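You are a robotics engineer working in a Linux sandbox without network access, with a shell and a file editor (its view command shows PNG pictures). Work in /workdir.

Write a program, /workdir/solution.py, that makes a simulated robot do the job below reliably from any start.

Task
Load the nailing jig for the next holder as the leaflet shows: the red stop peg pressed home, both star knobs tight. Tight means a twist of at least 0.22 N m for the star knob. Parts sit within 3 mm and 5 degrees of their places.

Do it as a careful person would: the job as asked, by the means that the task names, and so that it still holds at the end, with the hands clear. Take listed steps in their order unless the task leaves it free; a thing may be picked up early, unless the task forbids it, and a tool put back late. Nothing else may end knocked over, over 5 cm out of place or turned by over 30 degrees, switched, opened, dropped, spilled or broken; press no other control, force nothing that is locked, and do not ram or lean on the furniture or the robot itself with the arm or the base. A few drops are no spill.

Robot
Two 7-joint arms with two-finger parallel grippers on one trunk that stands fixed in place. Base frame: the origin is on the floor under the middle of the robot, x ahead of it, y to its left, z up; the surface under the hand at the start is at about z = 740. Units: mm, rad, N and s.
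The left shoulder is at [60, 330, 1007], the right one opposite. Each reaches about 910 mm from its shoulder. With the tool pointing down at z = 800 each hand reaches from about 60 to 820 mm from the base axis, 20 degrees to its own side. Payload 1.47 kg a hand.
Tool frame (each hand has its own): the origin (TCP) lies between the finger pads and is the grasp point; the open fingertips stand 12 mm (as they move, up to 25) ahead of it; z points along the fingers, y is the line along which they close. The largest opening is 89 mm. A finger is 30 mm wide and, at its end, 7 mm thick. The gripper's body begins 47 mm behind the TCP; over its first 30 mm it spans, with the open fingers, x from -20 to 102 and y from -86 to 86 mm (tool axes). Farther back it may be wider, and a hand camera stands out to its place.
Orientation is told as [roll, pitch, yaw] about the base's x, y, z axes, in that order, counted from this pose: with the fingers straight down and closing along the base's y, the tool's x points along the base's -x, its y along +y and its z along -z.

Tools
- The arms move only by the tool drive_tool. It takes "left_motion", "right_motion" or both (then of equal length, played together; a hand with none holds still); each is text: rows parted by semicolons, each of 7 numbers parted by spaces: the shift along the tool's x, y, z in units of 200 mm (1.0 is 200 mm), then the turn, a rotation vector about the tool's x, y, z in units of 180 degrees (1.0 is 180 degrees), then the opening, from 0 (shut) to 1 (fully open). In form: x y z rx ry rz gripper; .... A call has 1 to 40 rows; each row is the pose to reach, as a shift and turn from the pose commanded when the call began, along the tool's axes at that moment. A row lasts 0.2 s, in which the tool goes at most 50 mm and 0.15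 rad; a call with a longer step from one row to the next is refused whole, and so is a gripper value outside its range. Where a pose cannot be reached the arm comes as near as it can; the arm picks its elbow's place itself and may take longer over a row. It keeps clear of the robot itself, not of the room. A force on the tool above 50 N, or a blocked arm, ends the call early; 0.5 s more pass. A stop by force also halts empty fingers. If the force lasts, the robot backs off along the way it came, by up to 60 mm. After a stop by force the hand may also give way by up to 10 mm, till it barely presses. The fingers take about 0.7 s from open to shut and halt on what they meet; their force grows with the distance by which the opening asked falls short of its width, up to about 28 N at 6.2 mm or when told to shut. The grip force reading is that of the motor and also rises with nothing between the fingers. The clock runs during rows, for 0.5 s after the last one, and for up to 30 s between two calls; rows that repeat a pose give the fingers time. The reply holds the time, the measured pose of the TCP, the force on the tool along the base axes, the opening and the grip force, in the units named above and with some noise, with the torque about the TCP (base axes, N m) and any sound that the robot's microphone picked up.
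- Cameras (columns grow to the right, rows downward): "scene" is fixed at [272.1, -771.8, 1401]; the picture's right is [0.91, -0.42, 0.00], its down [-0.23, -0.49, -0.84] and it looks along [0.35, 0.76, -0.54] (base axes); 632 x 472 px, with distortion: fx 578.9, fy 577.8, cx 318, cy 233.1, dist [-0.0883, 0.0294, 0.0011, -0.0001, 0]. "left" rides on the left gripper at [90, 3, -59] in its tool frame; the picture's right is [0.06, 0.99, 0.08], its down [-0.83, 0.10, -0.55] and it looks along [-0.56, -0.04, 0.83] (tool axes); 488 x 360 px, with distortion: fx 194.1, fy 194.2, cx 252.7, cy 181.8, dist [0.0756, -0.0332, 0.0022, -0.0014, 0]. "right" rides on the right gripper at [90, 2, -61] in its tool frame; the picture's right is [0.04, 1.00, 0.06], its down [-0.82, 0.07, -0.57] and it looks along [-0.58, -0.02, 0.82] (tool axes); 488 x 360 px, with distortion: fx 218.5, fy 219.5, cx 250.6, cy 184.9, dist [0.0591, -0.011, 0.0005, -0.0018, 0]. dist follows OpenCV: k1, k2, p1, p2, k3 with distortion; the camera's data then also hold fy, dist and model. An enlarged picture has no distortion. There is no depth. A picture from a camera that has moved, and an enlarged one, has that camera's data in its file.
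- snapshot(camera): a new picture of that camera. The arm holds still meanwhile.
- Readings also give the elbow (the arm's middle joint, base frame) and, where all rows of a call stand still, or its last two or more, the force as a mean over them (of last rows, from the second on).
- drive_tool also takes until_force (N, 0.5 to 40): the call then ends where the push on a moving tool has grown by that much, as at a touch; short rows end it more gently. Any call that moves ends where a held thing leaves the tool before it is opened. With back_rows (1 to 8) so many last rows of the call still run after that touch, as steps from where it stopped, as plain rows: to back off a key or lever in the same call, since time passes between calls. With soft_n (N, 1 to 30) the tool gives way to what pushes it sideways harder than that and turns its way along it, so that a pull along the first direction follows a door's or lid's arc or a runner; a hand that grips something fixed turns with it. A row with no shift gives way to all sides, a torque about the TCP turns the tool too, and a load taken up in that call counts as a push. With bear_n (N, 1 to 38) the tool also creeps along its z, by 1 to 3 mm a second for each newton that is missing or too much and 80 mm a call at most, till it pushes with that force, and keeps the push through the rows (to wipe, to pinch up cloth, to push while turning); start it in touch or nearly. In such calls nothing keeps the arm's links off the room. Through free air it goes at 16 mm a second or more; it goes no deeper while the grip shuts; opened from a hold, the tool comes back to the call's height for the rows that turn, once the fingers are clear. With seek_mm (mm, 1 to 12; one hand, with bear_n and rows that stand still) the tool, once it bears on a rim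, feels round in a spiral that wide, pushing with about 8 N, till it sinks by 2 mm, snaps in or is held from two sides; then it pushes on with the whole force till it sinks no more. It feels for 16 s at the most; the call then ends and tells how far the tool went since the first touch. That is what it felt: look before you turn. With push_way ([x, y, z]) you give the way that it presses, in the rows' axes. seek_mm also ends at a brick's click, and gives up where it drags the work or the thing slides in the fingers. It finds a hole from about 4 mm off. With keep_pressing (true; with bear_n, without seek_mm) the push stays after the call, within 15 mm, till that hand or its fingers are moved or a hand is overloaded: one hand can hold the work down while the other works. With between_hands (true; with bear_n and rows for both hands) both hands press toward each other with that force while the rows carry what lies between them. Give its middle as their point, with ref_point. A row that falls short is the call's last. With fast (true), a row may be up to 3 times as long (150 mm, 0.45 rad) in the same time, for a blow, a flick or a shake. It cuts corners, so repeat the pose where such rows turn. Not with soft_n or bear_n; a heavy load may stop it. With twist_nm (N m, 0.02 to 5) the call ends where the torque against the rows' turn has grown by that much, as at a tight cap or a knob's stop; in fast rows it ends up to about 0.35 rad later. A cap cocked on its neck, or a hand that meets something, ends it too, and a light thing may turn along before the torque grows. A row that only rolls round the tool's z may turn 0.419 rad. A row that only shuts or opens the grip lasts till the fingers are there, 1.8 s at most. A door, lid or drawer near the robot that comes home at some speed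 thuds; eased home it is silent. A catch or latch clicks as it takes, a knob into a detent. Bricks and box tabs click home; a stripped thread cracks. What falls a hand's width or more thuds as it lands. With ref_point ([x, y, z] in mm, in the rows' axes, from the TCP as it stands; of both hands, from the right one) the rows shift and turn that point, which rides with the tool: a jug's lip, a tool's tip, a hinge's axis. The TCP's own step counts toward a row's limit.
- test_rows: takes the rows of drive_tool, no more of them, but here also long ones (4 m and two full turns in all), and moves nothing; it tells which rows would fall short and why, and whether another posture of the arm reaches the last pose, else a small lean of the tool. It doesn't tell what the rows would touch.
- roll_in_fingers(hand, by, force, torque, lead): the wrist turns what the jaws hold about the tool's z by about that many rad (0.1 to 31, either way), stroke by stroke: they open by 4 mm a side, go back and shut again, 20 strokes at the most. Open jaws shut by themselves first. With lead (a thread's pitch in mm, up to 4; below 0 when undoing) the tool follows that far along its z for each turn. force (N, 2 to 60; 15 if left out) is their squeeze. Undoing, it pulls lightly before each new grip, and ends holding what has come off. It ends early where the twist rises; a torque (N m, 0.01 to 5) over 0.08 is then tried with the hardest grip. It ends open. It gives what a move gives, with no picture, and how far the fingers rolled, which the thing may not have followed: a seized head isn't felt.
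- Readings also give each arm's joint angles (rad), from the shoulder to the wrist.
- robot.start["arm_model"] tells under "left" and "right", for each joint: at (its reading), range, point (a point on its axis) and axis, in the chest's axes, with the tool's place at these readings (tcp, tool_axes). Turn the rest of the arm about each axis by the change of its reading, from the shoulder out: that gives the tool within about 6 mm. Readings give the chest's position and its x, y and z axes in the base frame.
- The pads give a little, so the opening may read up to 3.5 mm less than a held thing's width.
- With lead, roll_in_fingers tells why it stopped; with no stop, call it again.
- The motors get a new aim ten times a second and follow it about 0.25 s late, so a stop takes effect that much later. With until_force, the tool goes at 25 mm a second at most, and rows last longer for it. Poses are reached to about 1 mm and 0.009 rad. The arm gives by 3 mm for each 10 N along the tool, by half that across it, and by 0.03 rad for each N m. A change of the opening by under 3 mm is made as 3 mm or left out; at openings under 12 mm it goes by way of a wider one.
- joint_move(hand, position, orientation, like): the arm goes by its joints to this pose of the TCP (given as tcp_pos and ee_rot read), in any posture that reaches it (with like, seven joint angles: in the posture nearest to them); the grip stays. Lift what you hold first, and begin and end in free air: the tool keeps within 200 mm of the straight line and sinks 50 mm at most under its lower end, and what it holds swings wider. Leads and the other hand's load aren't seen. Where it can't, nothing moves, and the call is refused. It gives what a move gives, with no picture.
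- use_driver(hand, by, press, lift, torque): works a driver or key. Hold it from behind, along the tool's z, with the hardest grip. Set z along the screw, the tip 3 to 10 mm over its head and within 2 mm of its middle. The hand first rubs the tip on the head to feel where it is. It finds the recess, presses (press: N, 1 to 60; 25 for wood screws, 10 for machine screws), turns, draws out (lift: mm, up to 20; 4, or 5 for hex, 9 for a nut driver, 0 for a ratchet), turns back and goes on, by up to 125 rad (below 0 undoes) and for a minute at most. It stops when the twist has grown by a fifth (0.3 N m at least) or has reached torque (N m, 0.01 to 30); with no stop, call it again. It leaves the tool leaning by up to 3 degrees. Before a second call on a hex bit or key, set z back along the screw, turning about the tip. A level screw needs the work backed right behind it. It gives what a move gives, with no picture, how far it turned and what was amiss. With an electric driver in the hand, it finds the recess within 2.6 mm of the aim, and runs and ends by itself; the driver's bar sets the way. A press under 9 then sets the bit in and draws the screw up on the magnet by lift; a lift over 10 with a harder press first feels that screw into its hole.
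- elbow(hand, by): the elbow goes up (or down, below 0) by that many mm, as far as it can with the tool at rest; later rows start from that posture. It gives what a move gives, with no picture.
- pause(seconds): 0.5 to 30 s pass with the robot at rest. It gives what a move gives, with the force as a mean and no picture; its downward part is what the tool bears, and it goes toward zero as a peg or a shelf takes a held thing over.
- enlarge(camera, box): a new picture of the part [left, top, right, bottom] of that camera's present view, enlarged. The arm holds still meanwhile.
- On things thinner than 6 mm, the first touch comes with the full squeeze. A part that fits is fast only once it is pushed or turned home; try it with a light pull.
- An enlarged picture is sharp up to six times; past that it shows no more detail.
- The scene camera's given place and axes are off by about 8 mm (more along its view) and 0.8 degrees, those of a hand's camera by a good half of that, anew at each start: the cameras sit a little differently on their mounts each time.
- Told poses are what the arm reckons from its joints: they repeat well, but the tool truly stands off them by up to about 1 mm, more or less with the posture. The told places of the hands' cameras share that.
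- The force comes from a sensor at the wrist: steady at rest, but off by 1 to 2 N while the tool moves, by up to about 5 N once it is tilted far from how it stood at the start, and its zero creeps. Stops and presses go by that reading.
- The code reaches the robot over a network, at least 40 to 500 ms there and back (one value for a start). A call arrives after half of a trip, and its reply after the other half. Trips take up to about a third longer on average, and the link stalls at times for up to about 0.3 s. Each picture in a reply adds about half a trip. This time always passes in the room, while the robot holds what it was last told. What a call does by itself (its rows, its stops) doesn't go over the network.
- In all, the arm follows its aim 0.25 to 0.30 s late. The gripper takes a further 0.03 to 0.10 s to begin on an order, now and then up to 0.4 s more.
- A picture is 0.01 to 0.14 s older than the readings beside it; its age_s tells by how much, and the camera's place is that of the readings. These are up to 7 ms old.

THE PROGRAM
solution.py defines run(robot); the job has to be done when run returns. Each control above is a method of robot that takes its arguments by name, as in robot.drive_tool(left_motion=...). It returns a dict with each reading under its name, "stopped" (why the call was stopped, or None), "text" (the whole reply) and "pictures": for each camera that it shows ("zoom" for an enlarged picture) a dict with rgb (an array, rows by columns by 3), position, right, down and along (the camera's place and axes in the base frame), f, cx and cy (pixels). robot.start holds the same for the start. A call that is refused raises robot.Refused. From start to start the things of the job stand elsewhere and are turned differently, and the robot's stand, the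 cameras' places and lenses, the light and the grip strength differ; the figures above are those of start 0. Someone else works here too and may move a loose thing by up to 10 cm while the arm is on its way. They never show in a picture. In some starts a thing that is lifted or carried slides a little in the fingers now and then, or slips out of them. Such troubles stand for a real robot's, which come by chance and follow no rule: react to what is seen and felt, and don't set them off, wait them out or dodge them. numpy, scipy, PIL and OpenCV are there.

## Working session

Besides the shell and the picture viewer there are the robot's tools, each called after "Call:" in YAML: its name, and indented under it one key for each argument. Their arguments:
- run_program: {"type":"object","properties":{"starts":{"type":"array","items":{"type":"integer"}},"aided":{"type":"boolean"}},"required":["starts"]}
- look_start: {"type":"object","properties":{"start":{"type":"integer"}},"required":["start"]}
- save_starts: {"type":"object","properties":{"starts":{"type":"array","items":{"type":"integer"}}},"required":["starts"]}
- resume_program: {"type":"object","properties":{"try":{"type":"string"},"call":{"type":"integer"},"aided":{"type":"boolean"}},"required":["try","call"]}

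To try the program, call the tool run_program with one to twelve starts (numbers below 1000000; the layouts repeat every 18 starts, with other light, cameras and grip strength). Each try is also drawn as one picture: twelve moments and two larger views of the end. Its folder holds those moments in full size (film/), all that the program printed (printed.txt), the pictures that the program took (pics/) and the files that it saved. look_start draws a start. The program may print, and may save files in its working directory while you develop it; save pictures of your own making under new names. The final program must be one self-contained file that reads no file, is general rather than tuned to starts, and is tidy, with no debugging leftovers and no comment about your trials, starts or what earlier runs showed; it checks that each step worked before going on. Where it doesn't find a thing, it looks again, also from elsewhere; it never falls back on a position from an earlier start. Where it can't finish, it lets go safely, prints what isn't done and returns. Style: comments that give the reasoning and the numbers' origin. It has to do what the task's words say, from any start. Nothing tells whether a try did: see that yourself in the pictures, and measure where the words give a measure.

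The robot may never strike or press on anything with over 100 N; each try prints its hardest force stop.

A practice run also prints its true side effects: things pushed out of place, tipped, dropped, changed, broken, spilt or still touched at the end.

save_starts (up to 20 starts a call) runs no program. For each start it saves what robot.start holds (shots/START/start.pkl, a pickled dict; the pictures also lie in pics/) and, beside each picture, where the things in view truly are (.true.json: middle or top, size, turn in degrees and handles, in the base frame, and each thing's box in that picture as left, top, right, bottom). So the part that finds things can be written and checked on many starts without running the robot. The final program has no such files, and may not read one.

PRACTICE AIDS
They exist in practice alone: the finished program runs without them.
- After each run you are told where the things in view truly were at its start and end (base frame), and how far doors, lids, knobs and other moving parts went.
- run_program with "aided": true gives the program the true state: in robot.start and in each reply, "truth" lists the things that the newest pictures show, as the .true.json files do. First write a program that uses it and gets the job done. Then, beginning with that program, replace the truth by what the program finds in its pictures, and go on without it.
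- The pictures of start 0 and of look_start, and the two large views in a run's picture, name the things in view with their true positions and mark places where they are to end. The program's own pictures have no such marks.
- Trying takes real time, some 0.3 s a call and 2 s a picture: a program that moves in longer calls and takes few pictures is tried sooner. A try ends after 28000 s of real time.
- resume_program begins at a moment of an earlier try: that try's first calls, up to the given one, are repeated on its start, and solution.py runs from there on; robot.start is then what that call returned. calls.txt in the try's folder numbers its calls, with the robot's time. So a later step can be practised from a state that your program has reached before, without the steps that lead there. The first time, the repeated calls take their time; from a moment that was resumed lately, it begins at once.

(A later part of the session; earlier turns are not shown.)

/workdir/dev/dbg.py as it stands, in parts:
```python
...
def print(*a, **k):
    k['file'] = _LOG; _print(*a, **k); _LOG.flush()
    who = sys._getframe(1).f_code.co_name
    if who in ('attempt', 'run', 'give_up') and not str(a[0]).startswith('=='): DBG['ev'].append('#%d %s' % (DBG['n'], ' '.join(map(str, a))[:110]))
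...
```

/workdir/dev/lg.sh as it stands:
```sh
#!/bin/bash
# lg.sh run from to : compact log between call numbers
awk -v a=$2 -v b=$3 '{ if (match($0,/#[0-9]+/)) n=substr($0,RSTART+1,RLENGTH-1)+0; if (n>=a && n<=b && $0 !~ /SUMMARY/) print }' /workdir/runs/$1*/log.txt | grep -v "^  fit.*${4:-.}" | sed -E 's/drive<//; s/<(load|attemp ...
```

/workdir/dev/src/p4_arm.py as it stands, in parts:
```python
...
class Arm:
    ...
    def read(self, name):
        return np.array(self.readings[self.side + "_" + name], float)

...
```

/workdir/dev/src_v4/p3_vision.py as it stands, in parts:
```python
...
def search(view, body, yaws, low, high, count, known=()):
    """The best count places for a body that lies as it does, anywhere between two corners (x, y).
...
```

Call:
run_program:
  starts: [36,38,39,40,41,42,43,44,45,46,47,48]

```text
start 36: the program ran to its end; ended at 1076 s after 545 calls; force stops 1, the hardest at 50 N; side effects: none; picture: runs/028_start36/film.png
truly, at the start (base frame, mm): side slat middle [616.0, 279.0, 772.0], turned -78.0 degrees; side slat middle [572.0, 270.0, 772.0], turned -78.0 degrees; tapered core middle [560.0, -251.0, 769.0], turned -83.0 degrees; face slat middle [661.0, 287.0, 790.0], turned -78.0 degrees; nail guide middle [689.0, -293.0, 754.0], turned -99.0 degrees; stop peg middle [476.0, 114.0, 797.0], turned 86.0 degrees; star knob middle [465.0, 6.0, 748.0], turned -91.0 degrees; star knob middle [467.0, -121.0, 748.0], turned -114.0 degrees; peg block middle [476.0, 114.0, 751.0], turned -60.0 degrees
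truly, at the end (base frame, mm): side slat middle [615.0, -3.0, 799.0], turned -87.0 degrees; side slat middle [691.0, -5.0, 799.0], turned -96.0 degrees; tapered core middle [653.0, -4.0, 787.0], turned -92.0 degrees; face slat middle [653.0, -5.0, 836.0], turned -92.0 degrees; nail guide middle [652.0, -4.0, 854.0], turned -91.0 degrees; stop peg middle [590.0, -2.0, 794.0], turned 144.0 degrees; star knob middle [654.0, 68.0, 855.0], turned -37.0 degrees; star knob middle [650.0, -78.0, 855.0], turned -43.0 degrees; peg block middle [476.0, 114.0, 751.0], turned -60.0 degrees; slat stand middle [612.0, 277.0, 752.0], turned -77.0 degrees
steps 14 calls 545 cpu 109 | #54 SLIP at [ 560. -251.  942.] | #54 Could not seat the core: it has slipped out of the fingers. | #162 SLIP at [618. 274. 849.] | #162 Could not seat the near side slat: it has slipped out of the fingers. | #263 Could not seat the face slat: it has slid too far to be seated in the way that was meant. | #269 Could not seat the face slat: as it was held it could not be seated. | #297 SLIP at [ 492. -278.  892.] | #297 Could not seat the face slat: it has slipped out of the fingers. | #545 The jig is loaded.

start 38: the program ran to its end; ended at 932 s after 421 calls; force stops 1, the hardest at 50 N; side effects: none; picture: runs/028_start38/film.png
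truly, at the start (base frame, mm): side slat middle [583.0, 296.0, 774.0], turned -87.0 degrees; side slat middle [539.0, 294.0, 774.0], turned -87.0 degrees; tapered core middle [518.0, -234.0, 771.0], turned -81.0 degrees; face slat middle [628.0, 297.0, 791.0], turned -87.0 degrees; nail guide middle [727.0, -285.0, 756.0], turned -84.0 degrees; stop peg middle [482.0, 123.0, 799.0], turned -17.0 degrees; star knob middle [482.0, -19.0, 751.0], turned -91.0 degrees; star knob middle [604.0, -230.0, 751.0], turned -105.0 degrees; peg block middle [482.0, 123.0, 753.0], turned -126.0 degrees
truly, at the end (base frame, mm): side slat middle [620.0, 11.0, 801.0], turned -85.0 degrees; side slat middle [694.0, 11.0, 801.0], turned -94.0 degrees; tapered core middle [657.0, 11.0, 789.0], turned -90.0 degrees; face slat middle [658.0, 9.0, 837.0], turned -90.0 degrees; nail guide middle [657.0, 9.0, 854.0], turned -90.0 degrees; stop peg middle [596.0, 10.0, 795.0], turned 42.0 degrees; star knob middle [656.0, 81.0, 855.0], turned 67.0 degrees; star knob middle [658.0, -61.0, 855.0], turned 65.0 degrees; peg block middle [482.0, 123.0, 753.0], turned -126.0 degrees; slat stand middle [582.0, 295.0, 754.0], turned -87.0 degrees
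steps 14 calls 421 cpu 141 | #421 The jig is loaded.

start 39: the program ran to its end; ended at 1046 s after 392 calls; force stops 0; side effects: none; picture: runs/028_start39/film.png
truly, at the start (base frame, mm): side slat middle [676.0, 308.0, 765.0], turned 84.0 degrees; side slat middle [590.0, 319.0, 765.0], turned -96.0 degrees; tapered core middle [480.0, -187.0, 763.0], turned -73.0 degrees; face slat middle [633.0, 314.0, 783.0], turned 84.0 degrees; nail guide middle [719.0, -225.0, 749.0], turned -78.0 degrees; stop peg middle [533.0, 88.0, 790.0], turned -179.0 degrees; star knob middle [440.0, -23.0, 743.0], turned -46.0 degrees; star knob middle [597.0, -178.0, 743.0], turned -61.0 degrees; peg block middle [533.0, 88.0, 746.0], turned -55.0 degrees; slat stand middle [633.0, 314.0, 747.0], turned -96.0 degrees
truly, at the end (base frame, mm): side slat middle [693.0, 27.0, 792.0], turned -94.0 degrees; side slat middle [621.0, 25.0, 792.0], turned -84.0 degrees; tapered core middle [657.0, 26.0, 780.0], turned -89.0 degrees; face slat middle [657.0, 26.0, 827.0], turned -89.0 degrees; nail guide middle [656.0, 26.0, 844.0], turned -89.0 degrees; stop peg middle [597.0, 24.0, 786.0], turned -178.0 degrees; star knob middle [655.0, 95.0, 844.0], turned -50.0 degrees; star knob middle [658.0, -44.0, 844.0], turned -63.0 degrees; peg block middle [533.0, 88.0, 746.0], turned -55.0 degrees; slat stand middle [631.0, 314.0, 747.0], turned -96.0 degrees
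steps 14 calls 392 cpu 145 | #392 The jig is loaded.

start 40: the program ran to its end; ended at 941 s after 402 calls; force stops 1, the hardest at 50 N; side effects: none; picture: runs/028_start40/film.png
truly, at the start (base frame, mm): side slat middle [673.0, 186.0, 771.0], turned -96.0 degrees; side slat middle [717.0, 180.0, 771.0], turned 84.0 degrees; tapered core middle [517.0, -302.0, 768.0], turned -135.0 degrees; face slat middle [628.0, 191.0, 788.0], turned 84.0 degrees; nail guide middle [709.0, -330.0, 753.0], turned -115.0 degrees; stop peg middle [532.0, 121.0, 796.0], turned 51.0 degrees; star knob middle [492.0, -40.0, 748.0], turned -114.0 degrees; star knob middle [514.0, -137.0, 748.0], turned -91.0 degrees; peg block middle [532.0, 121.0, 750.0], turned -124.0 degrees
truly, at the end (base frame, mm): side slat middle [713.0, -71.0, 798.0], turned -101.0 degrees; side slat middle [638.0, -62.0, 798.0], turned -92.0 degrees; tapered core middle [676.0, -67.0, 786.0], turned -96.0 degrees; face slat middle [676.0, -67.0, 834.0], turned -96.0 degrees; nail guide middle [675.0, -67.0, 852.0], turned -96.0 degrees; stop peg middle [615.0, -59.0, 792.0], turned 43.0 degrees; star knob middle [684.0, 4.0, 852.0], turned -56.0 degrees; star knob middle [667.0, -139.0, 852.0], turned -72.0 degrees; peg block middle [532.0, 121.0, 750.0], turned -124.0 degrees; slat stand middle [668.0, 185.0, 751.0], turned -96.0 degrees
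steps 14 calls 402 cpu 139 | #402 The jig is loaded.

start 41: the program ran to its end; ended at 991 s after 386 calls; force stops 0; side effects: none; picture: runs/028_start41/film.png
truly, at the start (base frame, mm): side slat middle [701.0, 236.0, 771.0], turned -91.0 degrees; side slat middle [614.0, 238.0, 771.0], turned -91.0 degrees; tapered core middle [582.0, -315.0, 769.0], turned -107.0 degrees; face slat middle [657.0, 236.0, 788.0], turned -91.0 degrees; nail guide middle [720.0, -287.0, 754.0], turned -79.0 degrees; stop peg middle [486.0, 107.0, 796.0], turned 165.0 degrees; star knob middle [496.0, -22.0, 749.0], turned -81.0 degrees; star knob middle [479.0, -117.0, 749.0], turned -70.0 degrees; peg block middle [486.0, 107.0, 751.0], turned -126.0 degrees; slat stand middle [657.0, 236.0, 752.0], turned -91.0 degrees
truly, at the end (base frame, mm): side slat middle [700.0, -23.0, 798.0], turned -98.0 degrees; side slat middle [628.0, -19.0, 798.0], turned -88.0 degrees; tapered core middle [664.0, -21.0, 786.0], turned -93.0 degrees; face slat middle [665.0, -20.0, 833.0], turned -93.0 degrees; nail guide middle [663.0, -21.0, 850.0], turned -93.0 degrees; stop peg middle [604.0, -19.0, 792.0], turned 160.0 degrees; star knob middle [668.0, 48.0, 850.0], turned -126.0 degrees; star knob middle [660.0, -91.0, 850.0], turned -129.0 degrees; peg block middle [486.0, 107.0, 751.0], turned -126.0 degrees; slat stand middle [656.0, 236.0, 752.0], turned -91.0 degrees
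steps 14 calls 386 cpu 84 | #386 The jig is loaded.

start 42: the program ran to its end; ended at 1032 s after 402 calls; force stops 0; side effects: none; picture: runs/028_start42/film.png
truly, at the start (base frame, mm): side slat middle [635.0, 257.0, 763.0], turned -79.0 degrees; side slat middle [593.0, 248.0, 763.0], turned -79.0 degrees; tapered core middle [549.0, -179.0, 760.0], turned -98.0 degrees; face slat middle [677.0, 264.0, 780.0], turned -79.0 degrees; nail guide middle [752.0, -173.0, 746.0], turned -70.0 degrees; stop peg middle [478.0, 191.0, 787.0], turned -10.0 degrees; star knob middle [567.0, 68.0, 741.0], turned -103.0 degrees; star knob middle [538.0, -57.0, 741.0], turned -108.0 degrees; peg block middle [478.0, 191.0, 743.0], turned -43.0 degrees; slat stand middle [635.0, 256.0, 744.0], turned -79.0 degrees
truly, at the end (base frame, mm): side slat middle [638.0, 39.0, 789.0], turned -83.0 degrees; side slat middle [709.0, 41.0, 789.0], turned -93.0 degrees; tapered core middle [673.0, 40.0, 778.0], turned -88.0 degrees; face slat middle [674.0, 41.0, 823.0], turned -88.0 degrees; nail guide middle [673.0, 39.0, 840.0], turned -88.0 degrees; stop peg middle [614.0, 37.0, 783.0], turned 54.0 degrees; star knob middle [676.0, -29.0, 841.0], turned 71.0 degrees; star knob middle [670.0, 107.0, 841.0], turned 84.0 degrees; peg block middle [478.0, 191.0, 743.0], turned -43.0 degrees; slat stand middle [635.0, 256.0, 744.0], turned -79.0 degrees
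steps 14 calls 402 cpu 83 | #287 Could not seat the left knob: it is no longer where it was. | #402 The jig is loaded.

start 43: the program ran to its end; ended at 883 s after 401 calls; force stops 0; side effects: none; picture: runs/028_start43/film.png
truly, at the start (base frame, mm): side slat middle [566.0, 249.0, 776.0], turned -76.0 degrees; side slat middle [648.0, 268.0, 776.0], turned 104.0 degrees; tapered core middle [591.0, -217.0, 773.0], turned -92.0 degrees; face slat middle [607.0, 259.0, 792.0], turned 104.0 degrees; nail guide middle [723.0, -269.0, 759.0], turned -105.0 degrees; stop peg middle [522.0, 34.0, 799.0], turned -29.0 degrees; star knob middle [473.0, -38.0, 754.0], turned -80.0 degrees; star knob middle [497.0, -101.0, 754.0], turned -70.0 degrees; peg block middle [522.0, 34.0, 756.0], turned -64.0 degrees; slat stand middle [607.0, 258.0, 757.0], turned -76.0 degrees
truly, at the end (base frame, mm): side slat middle [712.0, -15.0, 801.0], turned -96.0 degrees; side slat middle [643.0, -14.0, 801.0], turned -87.0 degrees; tapered core middle [678.0, -15.0, 790.0], turned -91.0 degrees; face slat middle [678.0, -15.0, 835.0], turned -91.0 degrees; nail guide middle [677.0, -14.0, 852.0], turned -92.0 degrees; stop peg middle [620.0, -13.0, 796.0], turned -33.0 degrees; star knob middle [679.0, 52.0, 852.0], turned -4.0 degrees; star knob middle [676.0, -82.0, 852.0], turned -7.0 degrees; slat stand middle [606.0, 258.0, 757.0], turned -76.0 degrees; peg block middle [522.0, 34.0, 756.0], turned -64.0 degrees
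steps 14 calls 401 cpu 85 | #165 Could not seat the face slat: it has slid too far for the grip that the other hand meant to take. | #401 The jig is loaded.

start 44: the program ran to its end; ended at 874 s after 384 calls; force stops 1, the hardest at 50 N; side effects: none; picture: runs/028_start44/film.png
truly, at the start (base frame, mm): side slat middle [634.0, 249.0, 778.0], turned -86.0 degrees; side slat middle [592.0, 246.0, 778.0], turned -86.0 degrees; tapered core middle [541.0, -237.0, 775.0], turned -113.0 degrees; face slat middle [677.0, 250.0, 795.0], turned -86.0 degrees; nail guide middle [682.0, -240.0, 761.0], turned -73.0 degrees; stop peg middle [468.0, 134.0, 802.0], turned 147.0 degrees; star knob middle [503.0, -5.0, 756.0], turned -52.0 degrees; star knob middle [547.0, -31.0, 756.0], turned -86.0 degrees; peg block middle [468.0, 134.0, 758.0], turned -126.0 degrees; slat stand middle [634.0, 248.0, 759.0], turned -86.0 degrees
truly, at the end (base frame, mm): side slat middle [617.0, 6.0, 804.0], turned -86.0 degrees; side slat middle [688.0, 6.0, 804.0], turned -95.0 degrees; tapered core middle [652.0, 6.0, 792.0], turned -90.0 degrees; face slat middle [653.0, 6.0, 838.0], turned -90.0 degrees; nail guide middle [652.0, 6.0, 855.0], turned -90.0 degrees; stop peg middle [594.0, 5.0, 798.0], turned -146.0 degrees; star knob middle [652.0, 73.0, 855.0], turned 121.0 degrees; star knob middle [652.0, -63.0, 855.0], turned 30.0 degrees; peg block middle [468.0, 134.0, 758.0], turned -126.0 degrees; slat stand middle [632.0, 247.0, 759.0], turned -86.0 degrees
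steps 14 calls 384 cpu 75 | #384 The jig is loaded.

start 45: the program ran to its end; ended at 893 s after 389 calls; force stops 0; side effects: none; picture: runs/028_start45/film.png
truly, at the start (base frame, mm): side slat middle [653.0, 180.0, 776.0], turned -112.0 degrees; side slat middle [696.0, 161.0, 776.0], turned 68.0 degrees; tapered core middle [508.0, -288.0, 774.0], turned -95.0 degrees; face slat middle [611.0, 198.0, 795.0], turned 68.0 degrees; nail guide middle [657.0, -292.0, 758.0], turned -90.0 degrees; stop peg middle [511.0, 14.0, 803.0], turned 178.0 degrees; star knob middle [453.0, -52.0, 753.0], turned -105.0 degrees; star knob middle [422.0, -152.0, 753.0], turned -77.0 degrees; peg block middle [511.0, 14.0, 755.0], turned -107.0 degrees
truly, at the end (base frame, mm): side slat middle [686.0, -64.0, 804.0], turned -101.0 degrees; side slat middle [609.0, -56.0, 804.0], turned -92.0 degrees; tapered core middle [648.0, -60.0, 792.0], turned -96.0 degrees; face slat middle [648.0, -60.0, 842.0], turned -96.0 degrees; nail guide middle [647.0, -60.0, 860.0], turned -96.0 degrees; stop peg middle [584.0, -54.0, 798.0], turned 172.0 degrees; star knob middle [655.0, 13.0, 861.0], turned -108.0 degrees; star knob middle [640.0, -134.0, 861.0], turned 18.0 degrees; slat stand middle [652.0, 180.0, 756.0], turned -112.0 degrees; peg block middle [511.0, 14.0, 755.0], turned -107.0 degrees
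steps 14 calls 389 cpu 73 | #389 The jig is loaded.

start 46: the program ran to its end; ended at 983 s after 407 calls; force stops 0; side effects: none; picture: runs/028_start46/film.png
truly, at the start (base frame, mm): side slat middle [610.0, 314.0, 772.0], turned -70.0 degrees; side slat middle [570.0, 299.0, 772.0], turned -70.0 degrees; tapered core middle [570.0, -253.0, 770.0], turned -66.0 degrees; face slat middle [650.0, 327.0, 789.0], turned -70.0 degrees; nail guide middle [756.0, -203.0, 756.0], turned -91.0 degrees; stop peg middle [486.0, 87.0, 797.0], turned 111.0 degrees; star knob middle [483.0, -18.0, 750.0], turned -104.0 degrees; star knob middle [548.0, -29.0, 750.0], turned -52.0 degrees; peg block middle [486.0, 87.0, 753.0], turned -60.0 degrees
truly, at the end (base frame, mm): side slat middle [618.0, 31.0, 798.0], turned -83.0 degrees; side slat middle [689.0, 34.0, 798.0], turned -93.0 degrees; tapered core middle [654.0, 32.0, 787.0], turned -88.0 degrees; face slat middle [654.0, 32.0, 833.0], turned -88.0 degrees; nail guide middle [653.0, 32.0, 850.0], turned -88.0 degrees; stop peg middle [594.0, 30.0, 793.0], turned 110.0 degrees; star knob middle [651.0, 100.0, 851.0], turned -78.0 degrees; star knob middle [656.0, -37.0, 851.0], turned -82.0 degrees; peg block middle [486.0, 87.0, 753.0], turned -60.0 degrees; slat stand middle [610.0, 313.0, 754.0], turned -70.0 degrees
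steps 14 calls 407 cpu 83 | #292 Could not seat the left knob: it is no longer where it was. | #407 The jig is loaded.

start 47: the program ran to its end; ended at 907 s after 391 calls; force stops 0; side effects: none; picture: runs/028_start47/film.png
truly, at the start (base frame, mm): side slat middle [596.0, 242.0, 767.0], turned 62.0 degrees; side slat middle [522.0, 283.0, 767.0], turned -118.0 degrees; tapered core middle [529.0, -230.0, 764.0], turned -102.0 degrees; face slat middle [559.0, 263.0, 783.0], turned 62.0 degrees; nail guide middle [707.0, -275.0, 750.0], turned -79.0 degrees; stop peg middle [460.0, 16.0, 790.0], turned 80.0 degrees; star knob middle [481.0, -39.0, 745.0], turned -71.0 degrees; star knob middle [449.0, -111.0, 745.0], turned -84.0 degrees; peg block middle [460.0, 16.0, 747.0], turned -84.0 degrees; slat stand middle [559.0, 263.0, 748.0], turned -118.0 degrees
truly, at the end (base frame, mm): side slat middle [624.0, -12.0, 792.0], turned -87.0 degrees; side slat middle [694.0, -14.0, 792.0], turned -96.0 degrees; tapered core middle [659.0, -14.0, 781.0], turned -92.0 degrees; face slat middle [660.0, -13.0, 826.0], turned -92.0 degrees; nail guide middle [659.0, -13.0, 843.0], turned -92.0 degrees; stop peg middle [602.0, -12.0, 787.0], turned 77.0 degrees; star knob middle [661.0, 53.0, 843.0], turned 86.0 degrees; star knob middle [658.0, -81.0, 843.0], turned 31.0 degrees; slat stand middle [555.0, 265.0, 748.0], turned -116.0 degrees; peg block middle [460.0, 16.0, 747.0], turned -84.0 degrees
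steps 14 calls 391 cpu 82 | #391 The jig is loaded.

start 48: the program ran to its end; ended at 1076 s after 429 calls; force stops 0; side effects: none; picture: runs/028_start48/film.png
truly, at the start (base frame, mm): side slat middle [609.0, 243.0, 765.0], turned -81.0 degrees; side slat middle [651.0, 249.0, 765.0], turned -81.0 degrees; tapered core middle [550.0, -304.0, 762.0], turned -54.0 degrees; face slat middle [566.0, 235.0, 782.0], turned -81.0 degrees; nail guide middle [708.0, -322.0, 748.0], turned -97.0 degrees; stop peg middle [477.0, 54.0, 789.0], turned -121.0 degrees; star knob middle [577.0, -185.0, 743.0], turned -121.0 degrees; star knob middle [480.0, -125.0, 743.0], turned -86.0 degrees; peg block middle [477.0, 54.0, 745.0], turned -89.0 degrees
truly, at the end (base frame, mm): side slat middle [616.0, -37.0, 791.0], turned -89.0 degrees; side slat middle [687.0, -42.0, 791.0], turned -99.0 degrees; tapered core middle [652.0, -40.0, 780.0], turned -94.0 degrees; face slat middle [652.0, -39.0, 826.0], turned -94.0 degrees; nail guide middle [651.0, -40.0, 843.0], turned -94.0 degrees; stop peg middle [592.0, -36.0, 786.0], turned -127.0 degrees; star knob middle [646.0, -109.0, 844.0], turned -151.0 degrees; star knob middle [656.0, 28.0, 844.0], turned -144.0 degrees; slat stand middle [604.0, 241.0, 746.0], turned -80.0 degrees; peg block middle [477.0, 54.0, 745.0], turned -89.0 degrees
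steps 14 calls 429 cpu 104 | #150 Could not seat the face slat: it is no longer where it was. | #429 The jig is loaded.
```

```bash
cd /workdir/dev; for s in 36 38 40 44; do echo == $s; grep "drive<press" ../runs/028_start$s/log.txt | sed -E 's/drive<press<attempt<_dattempt//; s/ M \[[^]]*\]//; s/yaw.*tilt//; s/op 0.0 gf [0-9.]+//' | cut -c1-130; done; W=170 ./lg.sh 028_start36 244 300 | grep -v scour
```

```text
== 36
   #394 t609 r  [590.   -2.5 874.3]  0.3 F [ 0.3 -0.2  3.9]   
   #395 t610 r  [590.4  -1.7 872.5]  0.4 F [-0.1 -0.4  6.8]   
   #396 t612 r  [590.6  -1.  871.5]  0.5 F [-0.4 -0.4 10.5]   
   #397 t613 r  [590.7  -0.4 871.2]  0.6 F [-0.9 -0.1 13.4]   
   #398 t614 r  [591.2   0.6 870.7]  0.8 F [-1.3  0.  16.6]   
   #399 t615 r  [591.3   1.6 870.2]  1.0 F [-1.7  0.5 20. ]   
   #400 t616 r  [591.6   0.  866.7]  0.6 F [ 0.7 -0.1  0.6]   heard: snap | stops so far: 1, the hardest at 50 N | stopped in row 
== 38
   #235 t371 l  [596.1   9.5 872.7]  0.1 F [-0.4  0.5  4.2]   
   #236 t373 l  [596.7   9.5 872.7]  0.0 F [-2.1  0.6  8.1]   
   #237 t374 l  [596.7   9.2 872.2]  0.1 F [-3.3  1.2 12.1]   
   #238 t375 l  [596.5   9.1 871.8]  0.2 F [-4.1  2.1 15.6]   
   #239 t376 l  [596.5  10.1 870.6]  0.4 F [-2.5  1.6 18.7]   
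   #240 t378 l  [595.9  10.2 866.8]  0.2 F [-0.4  0.  -0.5]   heard: snap | stops so far: 1, the hardest at 50 N | stopped in row 
== 40
   #252 t454 r  [615.6 -60.6 870.2]  0.3 F [-0.5 -0.1  5.1]   
   #253 t455 r  [615.9 -59.4 869.9]  0.5 F [-1.2  0.2  8.7]   
   #254 t456 r  [616.5 -58.8 869.2]  0.6 F [-1.6  0.4 12. ]   
   #255 t458 r  [616.5 -57.9 868.2]  0.7 F [-2.3  0.9 15.6]   
   #256 t459 r  [616.3 -58.  867.9]  0.8 F [-2.4  0.2 19.1]   
   #257 t460 r  [616.4 -58.9 864.8]  0.4 F [-0.9 -0.9  1.8]   heard: snap | stops so far: 1, the hardest at 50 N | stopped in row 
== 44
   #238 t346 l  [594.6   5.1 873.2]  0.1 F [-0.5  0.8  4.1]   
   #239 t347 l  [594.8   5.3 873. ]  0.2 F [-0.5  1.2  8.9]   
   #240 t348 l  [595.9   5.2 872.3]  0.3 F [-1.9  2.3 12.3]   
   #241 t350 l  [595.    5.  868.2]  0.0 F [-0.7  0.4  1.3]   heard: snap | stops so far: 1, the hardest at 50 N | stopped in row 
 #244 t377 r go<take<hand_over [550. -43.5 943.4] yaw -20.9 tilt 58.3 F [0.4 -1.9 -0.6] op 88.8 uf5 
 see #246 sight face 0.68 at [541.5 2. 919.6] yaw -21.0 moved [-0.26 -0.48 0.37] [0.08 -0.06 -0.24] 
 #247 t378 r go<take<hand_over [550.4 -40.1 939.3] yaw -20.9 tilt 58.5 F [0.2 -1.7 -0.4] op 88.8 uf5 
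 #248 t382 r feel<take<hand_over [559. -15.9 924.2] yaw -20.9 tilt 58.5 F [0. -2. -0.7] op 88.8 uf5 
 #249 t383 r open_to<take<hand_over [559.1 -16. 924.5] yaw -20.9 tilt 58.5 F [-0.1 -2.5 -0.3] op 82.3 
 #250 t384 l open_to<release<hand_over [526.8 31.5 960.4] yaw -12.8 tilt 33.1 F [0.4 0.2 -0.2] op 21.6 
 #251 t386 l go<release<hand_over [527. 53.3 993.7] yaw -12.7 tilt 33.1 F [0.3 -0.3 -0.2] op 21.6 
 #252 t388 l go<hand_over [526.7 90.8 1052.8] yaw -12.7 tilt 33.1 F [0.4 -0.2 -0.4] op 21.6 
 WAY placing ('right', 'cost 2.8', 'w 82.8 op 88.8', 'tips', array([22. , 0. , -2.3]), 'tilt 0 yaw -91') cpu 0.1
 #253 t390 l swing<travel<park<visit [449.6 250.1 1070.] yaw -45.2 tilt 28.2 F [0.4 -0.1 -0.3] op 21.6 
 #254 t391 r go<travel<visit [558.9 -15.7 963.2] yaw -20.9 tilt 58.5 F [-0.2 -1.6 -1.2] op 82.3 
 #255 RAISED joint_move [651.8732253517682, -27.131148017527515, 929.7616852288996] [558.9 -15.7 963.2] it found no way there; nothing moved
 #256 t395 r swing<swing<travel<visit [586. 36.7 961.1] yaw 140.6 tilt 38.7 F [0.2 -1.4 -1.2] op 82.3 
 #257 RAISED joint_move [651.8732253517682, -27.131148017527515, 929.7616852288996] [586. 36.7 961.1] it found no way there; nothing moved
 #258 t397 r swing<swing<swing<travel [609.8 16.9 939.6] yaw -156.6 tilt 20.8 F [0. -1.1 -0.1] op 81.6 
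 #259 t399 r swing<swing<swing<travel [652. -27.1 930.2] yaw -91.5 tilt 0.4 F [0.4 -0.5 0.2] op 81.6 
 see #263 measure face 0.62 at [652.6 -0.7 917.2] yaw -91.5 moved [-3.9 -0.16 -0.68] [0.2 -0.56 0.02] 
Could not seat the face slat: it has slid too far to be seated in the way that was meant.
 #264 t404 l recover<run [450. 249.9 1070.1] yaw -45.2 tilt 28.1 F [0.4 0.1 -0.4] op 21.6 {'seconds': 1.5} 
== step 4 seat the face slat call #264 cpu 51
 WAY placing None cpu 0.0
 WAY passing None cpu 6.5
 #265 t415 r swing<travel<visit<put_down [489.6 -273.2 889.8] yaw 90.0 tilt 0.7 F [0.6 -0.7 0.2] op 81.6 
 #266 t419 r go<put_down [489.7 -273.7 794.4] yaw 90.0 tilt 0.7 F [0.6 -0.8 -0.4] op 81.6 uf4 
 #267 t426 r feel<put_down [489.6 -273.2 755.5] yaw 90.0 tilt 0.6 F [0.4 -0.5 0.7] op 81.6 uf4 r29 TOUCH
 #268 t427 r open_to<release<put_down [489.6 -273.2 755.5] yaw 90.0 tilt 0.6 F [0.4 -0.4 0.4] op 88.8 
 #269 t429 r go<release<put_down [489.4 -273.4 795.6] yaw 90.0 tilt 0.6 F [0.4 -0.4 0.3] op 88.8 
Could not seat the face slat: as it was held it could not be seated.
 #270 t431 l recover<run [449.9 249.9 1070.1] yaw -45.2 tilt 28.1 F [0.4 -0.2 -0.6] op 21.6 {'seconds': 1.5} 
 #271 t434 r go<recover [489.2 -272.6 846.] yaw 90.0 tilt 0.6 F [0.6 -0.5 0.1] op 88.8 uf10 
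== step 4 seat the face slat call #271 cpu 58
 #272 t435 r go<travel<visit [490.4 -272.6 884.8] yaw 90.0 tilt 0.7 F [0.7 -0.7 0.6] op 88.8 
 see #285 sight face 0.62 at [489.8 -300.1 743.1] yaw 90.0 moved [0.08 0.11 0.31] [0.15 -0.44 0.18] 
 WAY straight ('right', 'cost 3.3', 'w 82.8 op 88.8', 'tips', array([22. , 0. , -2.3]), 'tilt 1 yaw 90') cpu 0.2
 #286 t457 r swing<travel<pick<fetch [491.2 -277.9 885.4] yaw 90.0 tilt 1.5 F [0.2 -0.8 0.3] op 88.8 
 #287 t458 r open_to<pick<fetch [491.2 -277.9 885.5] yaw 90.0 tilt 1.5 F [0.3 -0.8 0.4] op 88.8 
 see #289 sight face 0.72 at [490.5 -299.9 741.1] yaw 89.9 moved [0.18 -0.76 -1.99] [1.16 -0.09 -0.01] 
 #290 t463 r go<take<pick [492.6 -278. 787.7] yaw 90.0 tilt 2.4 F [0.4 -0.8 0.8] op 88.8 uf5 
 see #292 sight face 0.73 at [490.8 -299.7 741.5] yaw 90.0 moved [0.19 -0.28 0.47] [-0.23 0.03 0.05] 
 #293 t465 r go<take<pick [492.7 -278. 783.9] yaw 90.0 tilt 2.4 F [0.4 -0.6 0.6] op 88.8 uf5 
 #294 t468 r feel<take<pick [491.8 -278.1 754.1] yaw 90.0 tilt 2.3 F [0.5 -0.7 1.] op 88.8 uf5 
 #295 t470 r open_to<take<pick [493.3 -278. 756.4] yaw 90.0 tilt 1.9 F [2.3 -0.8 4.7] op 82.3 
 #296 t472 r go<pick<fetch [491.5 -278.3 794.] yaw 89.9 tilt 2.3 F [0.4 -0.7 -0.1] op 82.3 uf35 
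 WAY placing ('right', 'cost 3.3', 'w 82.8 op 88.8', 'tips', array([22. , 0. , -2.3]), 'tilt 0 yaw -92') cpu 0.1
 #297 RAISED drive_tool None [492. -278.2 892.3] it has slipped out of the fingers
Could not seat the face slat: it has slipped out of the fingers.
 #298 t476 l recover<run [450. 249.9 1070.1] yaw -45.2 tilt 28.1 F [0.1 0.2 -0.2] op 21.6 {'seconds': 1.5} 
 #299 t479 r go<recover [494. -278. 942.1] yaw 89.9 tilt 2.3 F [0.7 -0.7 0.6] op 0.0 uf10 
== step 4 seat the face slat call #299 cpu 63
```

```bash
cd /workdir/dev; cat > t.py <<'E'
import re,glob,sys,numpy as np
for f in sorted(glob.glob('/workdir/runs/02[678]*/log.txt')):
    L=open(f).read().split('\n')
    for i,l in enumerate(L):
        if 'WAY placing (' in l and i and 'hand_over' in L[i-1]:
            out=[];j=i+1
            while 'measure' not in L[j] and 'Could' not in L[j]:
                g=re.search(r'#\d+ t\d+ (.) (?:drive<)?(\w+).*yaw (\S+) tilt (\S+).* op (\S+)',L[j])
                if 'RAISED' in L[j]: out.append('X')
                elif g and float(g.group(5))>30: out.append('%s(%s,%s,%s)'%(g.group(2)[0],g.group(3).split('.')[0],g.group(4).split('.')[0],g.group(5)))
                j+=1
            op=[re.search(r' op (\S+) gf (\S+)',x).groups() for x in L[i-5:i] if 'open_to<take' in x]
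            print(f.split('/')[3],re.search(r'w (\S+).*array\((.*?)\)',l).groups(),op,' '.join(out),re.sub(r' +',' ',L[j].split('moved')[-1].split('ov/')[0]))
E
python t.py
```

```text
026_start21 ('80.7', '[10. ,  0. , -2.1]') [('80.3', '28.4')] g(-4,45,80.3) X s(143,27,80.3) X s(-152,14,80.3) s(-88,0,80.3)  [ 0.36 -0.27 0.09] [0.03 0.35 0.09] 
026_start24 ('79.6', '[10. ,  0. , -2.1]') [('79.2', '28.0')] g(-4,46,79.2) X s(145,29,79.2) X s(-151,15,79.2) X s(-119,8,79.2) s(-88,0,79.2)  [ 0.02 0.12 -0.33] [-0.08 0.66 0.1 ] 
026_start25 ('78.3', '[10.,  0., -2.]') [('77.9', '27.8')] g(-4,45,77.9) X s(140,27,77.9) X s(-156,14,77.9) s(-92,0,77.9)  [-0.3 0.49 -0.53] [0.04 0.9 0.02] 
026_start26 ('79.6', '[10. ,  0. , -2.1]') [('79.2', '26.0')] g(-14,47,79.2) X s(144,33,79.2) X s(-153,18,79.2) s(-89,0,79.2)  [-0.3 -0.27 0.47] [ 0.04 0.36 -0.13] 
026_start28 ('80.1', '[10. ,  0. , -2.1]') [('79.9', '27.7')] g(-4,46,79.9) X s(142,28,79.9) X s(-153,14,79.9) s(-88,0,79.9)  [0.56 0.09 0.29] [0.72 0.14 0.09] 
026_start30 ('80.7', '[10. ,  0. , -2.1]') [('79.9', '28.1')] g(-3,45,79.9) X s(138,26,79.9) s(-92,0,79.9)  [-0.22 -0.53 0.42] [ 0.26 0.26 -0.2 ] 
027_start18 ('82.7', '[22. ,  0. , -2.3]') [('82.8', '27.7')] g(-22,57,82.8) g(-22,57,82.8) X s(137,37,82.8) X s(-158,20,82.8) s(-92,0,82.8)  [ 0.61 0.64 -0.6 ] [ 1.04 -0.17 -0.15] 
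027_start20 ('80.9', '[22. ,  0. , -2.2]') [('80.8', '26.8')] g(-21,58,80.8) X s(142,39,80.8) X s(-154,21,80.8) s(-89,0,80.8)  [ 0.39 -0.05 0.02] [ 0.4 0.1 -0.01] 
027_start22 ('7.5', '[ 1. , 15.6,  0. ]') [('7.5', '27.1')]   [ 0.35 -0.15 -0.13] [ 0.1 0.07 -0.5 ] 
027_start22 ('81.6', '[22. ,  0. , -2.2]') [('81.2', '28.0')] g(-8,55,81.2) X s(134,31,81.2) s(-96,0,81.2)  [-0.47 0.32 -0.22] [-0.11 0.04 0. ] 
027_start23 ('81.0', '[10. ,  0. , -2.1]') [('80.7', '28.0')] g(-4,45,80.7) X s(139,27,80.7) s(-92,0,80.7)  [0.11 0.07 0.43] [0.13 0.53 0.11] 
027_start27 ('83.9', '[22. ,  0. , -2.3]') [('83.5', '27.8')] g(-14,47,83.5) X s(137,30,83.5) s(-96,0,83.5)  [-0.21 -0.15 0.09] [0.97 0.16 0.12] 
027_start29 ('77.0', '[18.,  0.,  2.]') [('77.2', '27.9')] s(89,0,77.2)  [-0.15 -0.18 -0.54] [-0.12 0.17 -0.12] 
027_start31 ('7.7', '[ 1. , 16.5,  0. ]') [('7.7', '28.1')]   [ 1.9 -3.42 0.01] [-0.02 0.06 1.71] 
027_start31 ('84.1', '[22. ,  0. , -2.3]') [('84.0', '27.9')] g(-14,47,84.0) X s(137,30,84.0) s(-96,0,83.2)  [-4.99 0.02 -0.75] [-0.27 -1.91 -0.5 ] 
027_start32 ('80.0', '[10. ,  0. , -2.1]') [('80.3', '27.7')] g(-10,46,80.3) X s(143,35,80.3) X s(-153,23,80.3) s(-85,9,80.3)  [-0.82 0.11 -0.26] [ 0.57 -0.03 0.09] 
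027_start33 ('78.6', '[10.,  0., -2.]') [('78.1', '28.2')] g(-14,47,78.1) X s(142,33,78.1) X s(-155,18,78.1) s(-92,0,78.1)  [ 0.22 -0.18 -0.27] [ 0.21 0.24 -0.09] 
027_start34 ('78.9', '[10.,  0., -2.]') [('78.8', '28.3')] g(-3,44,78.8) X s(144,28,78.8) X s(-151,14,78.8) X s(-119,7,78.8) s(-88,0,78.8)  [-0.27 -0.49 0.7 ] [ 0.37 0.09 -0.33] 
027_start35 ('81.3', '[22. ,  0. , -2.2]') [('82.1', '23.8')] g(-22,58,82.1) X s(143,40,81.2) X s(-154,22,81.2) s(-90,0,81.2)  [-4.1 0.19 -1.69] [-0.46 0.23 -0.7 ] 
027_start37 ('80.5', '[10. ,  0. , -2.1]') [('80.8', '28.4')] g(-4,45,80.8) X s(143,28,80.8) X s(-153,14,80.8) X s(-121,7,80.8) s(-89,0,80.8)  [ 0.18 0.73 -0.29] [ 0.55 0.4 -0.08] 
028_start36 ('82.8', '[22. ,  0. , -2.3]') [('82.3', '28.1')] g(-20,58,82.3) X s(140,38,82.3) X s(-156,20,81.6) s(-91,0,81.6)  [-3.9 -0.16 -0.68] [ 0.2 -0.56 0.02] 
028_start38 ('80.8', '[22. ,  0. , -2.2]') [('80.6', '28.0')] g(-21,58,80.6) X s(143,39,80.6) X s(-154,21,80.6) s(-89,0,80.6)  [0.07 0.04 0.41] [-0.12 0.53 -0.1 ] 
028_start39 ('80.2', '[10. ,  0. , -2.1]') [('80.4', '28.2')] g(-4,45,80.4) X s(142,27,80.4) X s(-153,14,80.4) s(-88,0,80.4)  [-0.14 -0.09 -0.05] [0.41 0.62 0.2 ] 
028_start40 ('7.5', '[ 1. , 15.7,  0. ]') [('7.5', '26.2')]   [ 2.37 1.46 -0.29] [ 0.09 0.3 -0.04] 
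028_start40 ('81.9', '[22. ,  0. , -2.2]') [('81.6', '26.9')] g(-8,58,81.6) X s(135,33,81.6) s(-95,0,81.6)  [ 0.56 -1.19 -0.32] [ 0.13 0.19 -0.15] 
028_start41 ('80.6', '[10. ,  0. , -2.1]') [('80.9', '28.2')] g(-4,47,80.9) X s(139,28,80.9) s(-93,0,80.9)  [ 0.35 -0.35 -0.39] [ 0.28 0.24 -0.01] 
028_start42 ('78.1', '[22. ,  0. , -2.1]') [('77.8', '28.5')] s(-87,0,77.8)  [-0.33 -0.56 0.05] [-1.17 0.14 -0.23] 
028_start43 ('77.9', '[10.,  0., -2.]') [('78.5', '24.0')] g(-3,49,78.5) X s(142,29,78.5) X s(-154,15,78.5) s(-91,0,78.5)  [-0.54 -0.84 -0.31] [-0.74 0.23 -0.23] 
028_start44 ('79.2', '[10.,  0., -2.]') [('79.2', '27.5')] g(-14,47,79.2) X s(143,32,78.8) X s(-153,17,78.8) s(-89,0,77.6)  [-9.23 -0.31 -1.37] [ 0.29 -0.02 0.06] 
028_start45 ('84.2', '[22. ,  0. , -2.4]') [('84.0', '28.5')] g(-14,46,84.0) X s(137,29,84.0) s(-95,0,84.0)  [-0.27 0.37 -0.79] [0.56 0.16 0.28] 
028_start46 ('80.1', '[10. ,  0. , -2.1]') [('79.6', '27.8')] g(-3,45,79.6) X s(143,27,78.8) X s(-152,14,78.8) s(-87,0,78.8)  [-6.08 -0.45 -0.82] [-0.18 0.49 0.82] 
028_start47 ('78.3', '[10.,  0., -2.]') [('78.4', '28.0')] g(-3,45,78.4) X s(141,27,78.4) s(-90,0,78.4)  [ 0.12 -0.27 -0.29] [-0.7 0.66 -0.43] 
028_start48 ('78.7', '[22. ,  0. , -2.1]') [('78.4', '27.6')] g(-4,36,78.4) s(-93,0,78.4)  [ 0.48 0.14 -0.14] [ 0.34 0.08 -0.1 ] 
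```

```bash
cd /workdir/dev; grep -oh "the hardest at [0-9]* N" ../runs/*/log.txt | sort | uniq -c; cat > t.py <<'E'
import re,glob,sys,numpy as np
for f in sorted(glob.glob('/workdir/runs/0[12]*/log.txt')):
    L=[l for l in open(f) if 'drive<press' in l]
    if not L: continue
    out=[]
    for l in L:
        z=float(re.search(r'\[(.*?)\] yaw',l).group(1).split()[2]); F=np.array(re.search(r' F \[(.*?)\]',l).group(1).split(),float)
        out.append('%.0f%s%s'%(F[2],'*' if 'snap' in l else '','!' if 'limit' in l else ''))
    ex=[re.search(r'array\(\[(.*?)\]',l).group(1).split(',')[2] if 'array' in l else 'None' for l in open(f) if 'EXAMINE' in l and 'stop peg' in l]
    print(f.split('/')[3],' '.join(out),ex)
E
python t.py
```

```text
    570 the hardest at 50 N
     53 the hardest at 76 N
016_start6 4 8 12 12* 15 21 24 30 33 37 41 ['None']
018_start4 4 8 12 15 20 23 28 28* 32 36 41 ['  5.83', '  0.15']
019_start0 4 9 12 15 16* 20 24 29 32 38 40 42 ['  4.72', ' -0.58']
019_start14 5 9 9 13* 17 22 26 29 34 38 40 ['  4.4 ', '  0.04']
019_start15 4 8 11 14 18 18* 22 26 30 33 38 42 ['  7.39', ' -0.03']
019_start16 4 8 12 15 15* 19 23 27 31 36 39 41 [' 4.92', '  0.01']
019_start17 5 5 9 13 16 20 -0*! [' 8.05', '  0.09']
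019_start19 4 9 11 12* 17 20 25 29 33 37 40 42 ['  4.99', ' -0.12']
019_start5 4 8 11 12* 15 20 25 29 32 37 40 [' 4.98', ' -0.21']
021_start13 5 9 11 13* 17 21 26 31 34 38 41 ['  4.29', ' -0.31']
026_start21 4 10 10 13* 18 23 26 31 35 38 42 ['  4.32', ' -0.2 ']
026_start24 4 9 10 13* 17 22 26 31 34 39 41 [' 3.89', ' -0.1 ']
026_start25 4 8 11 15 18 22 26 29 5* 9 14 17 21 25 29 32 36 40 ['  5.86', ' -0.12']
026_start26 4 9 13 16 0*! ['  5.43', '  0.02']
026_start28 4 8 12 16 15* 20 24 28 33 37 40 ['  5.24', ' -0.12']
026_start30 4 9 12 16 20 24 25* 29 33 38 42 ['  4.89', ' -0.3 ']
027_start18 4 8 8* 12 16 21 24 30 33 38 40 ['  4.15', '  0.01']
027_start20 4 9 12 15 15* 19 24 27 32 36 41 [' 5.72', ' -0.16']
027_start22 6 6 10 13 17 21 24 25* 30 35 38 42 ['  8.29', ' -0.13']
027_start23 3 7 10 14 18 22 26 30 34 34* 39 40 ['  6.51', ' -0.61']
027_start27 5 5 9 12 16 20 26 30 34 38 41 43 42 43 43 38* 41 ['  8.27', ' -0.14']
027_start29 4 9 12 11* 16 20 25 28 32 37 40 ['  4.95', '  0.42']
027_start31 4 9 9* 13 17 21 26 30 35 38 42 ['  4.27', ' -0.2 ']
027_start32 5 9 12 12* 16 20 24 29 32 37 41 [' 4.52', '  0.12']
027_start33 5 8 11 12* 17 20 25 28 34 37 40 42 ['  4.82', '  0.2 ']
027_start34 4 9 12 15 14* 18 23 27 32 35 39 41 [' 5.38', ' -0.06']
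027_start35 4 5 9 12 16 20 19* 23 28 31 36 40 40 ['  8.15', ' -0.21']
027_start37 4 9 12 12* 16 21 25 29 34 37 41 [' 4.21', ' -0.11']
028_start36 4 7 10 13 17 20 1*! [' 7.66', '  0.15']
028_start38 4 8 12 16 19 -0*! [' 5.55', '  0.09']
028_start39 5 10 10* 14 18 23 27 30 34 38 42 ['  4.12', ' -0.16']
028_start40 5 9 12 16 19 2*! ['  5.59', '  0.18']
028_start41 4 8 8* 12 16 21 25 29 32 38 39 40 ['  4.27', ' -0.22']
028_start42 4 8 8* 12 16 21 24 29 33 38 40 [' 4.07', ' -0.17']
028_start43 5 9 10 12* 16 20 24 28 32 36 40 ['  4.64', ' -0.15']
028_start44 4 9 12 1*! [' 5.1 ', ' -0.11']
028_start45 5 9 8* 13 18 22 27 31 36 40 41 ['  4.67', ' -0.07']
028_start46 4 8 9* 13 17 22 25 29 34 38 41 ['  4.35', '  0.04']
028_start47 4 9 12 12* 16 21 24 29 33 37 40 42 ['  5.18', ' -0.07']
028_start48 4 9 12 15 20 24 6* 10 15 19 24 28 33 37 40 43 ['  5.45', ' -0.13']
```

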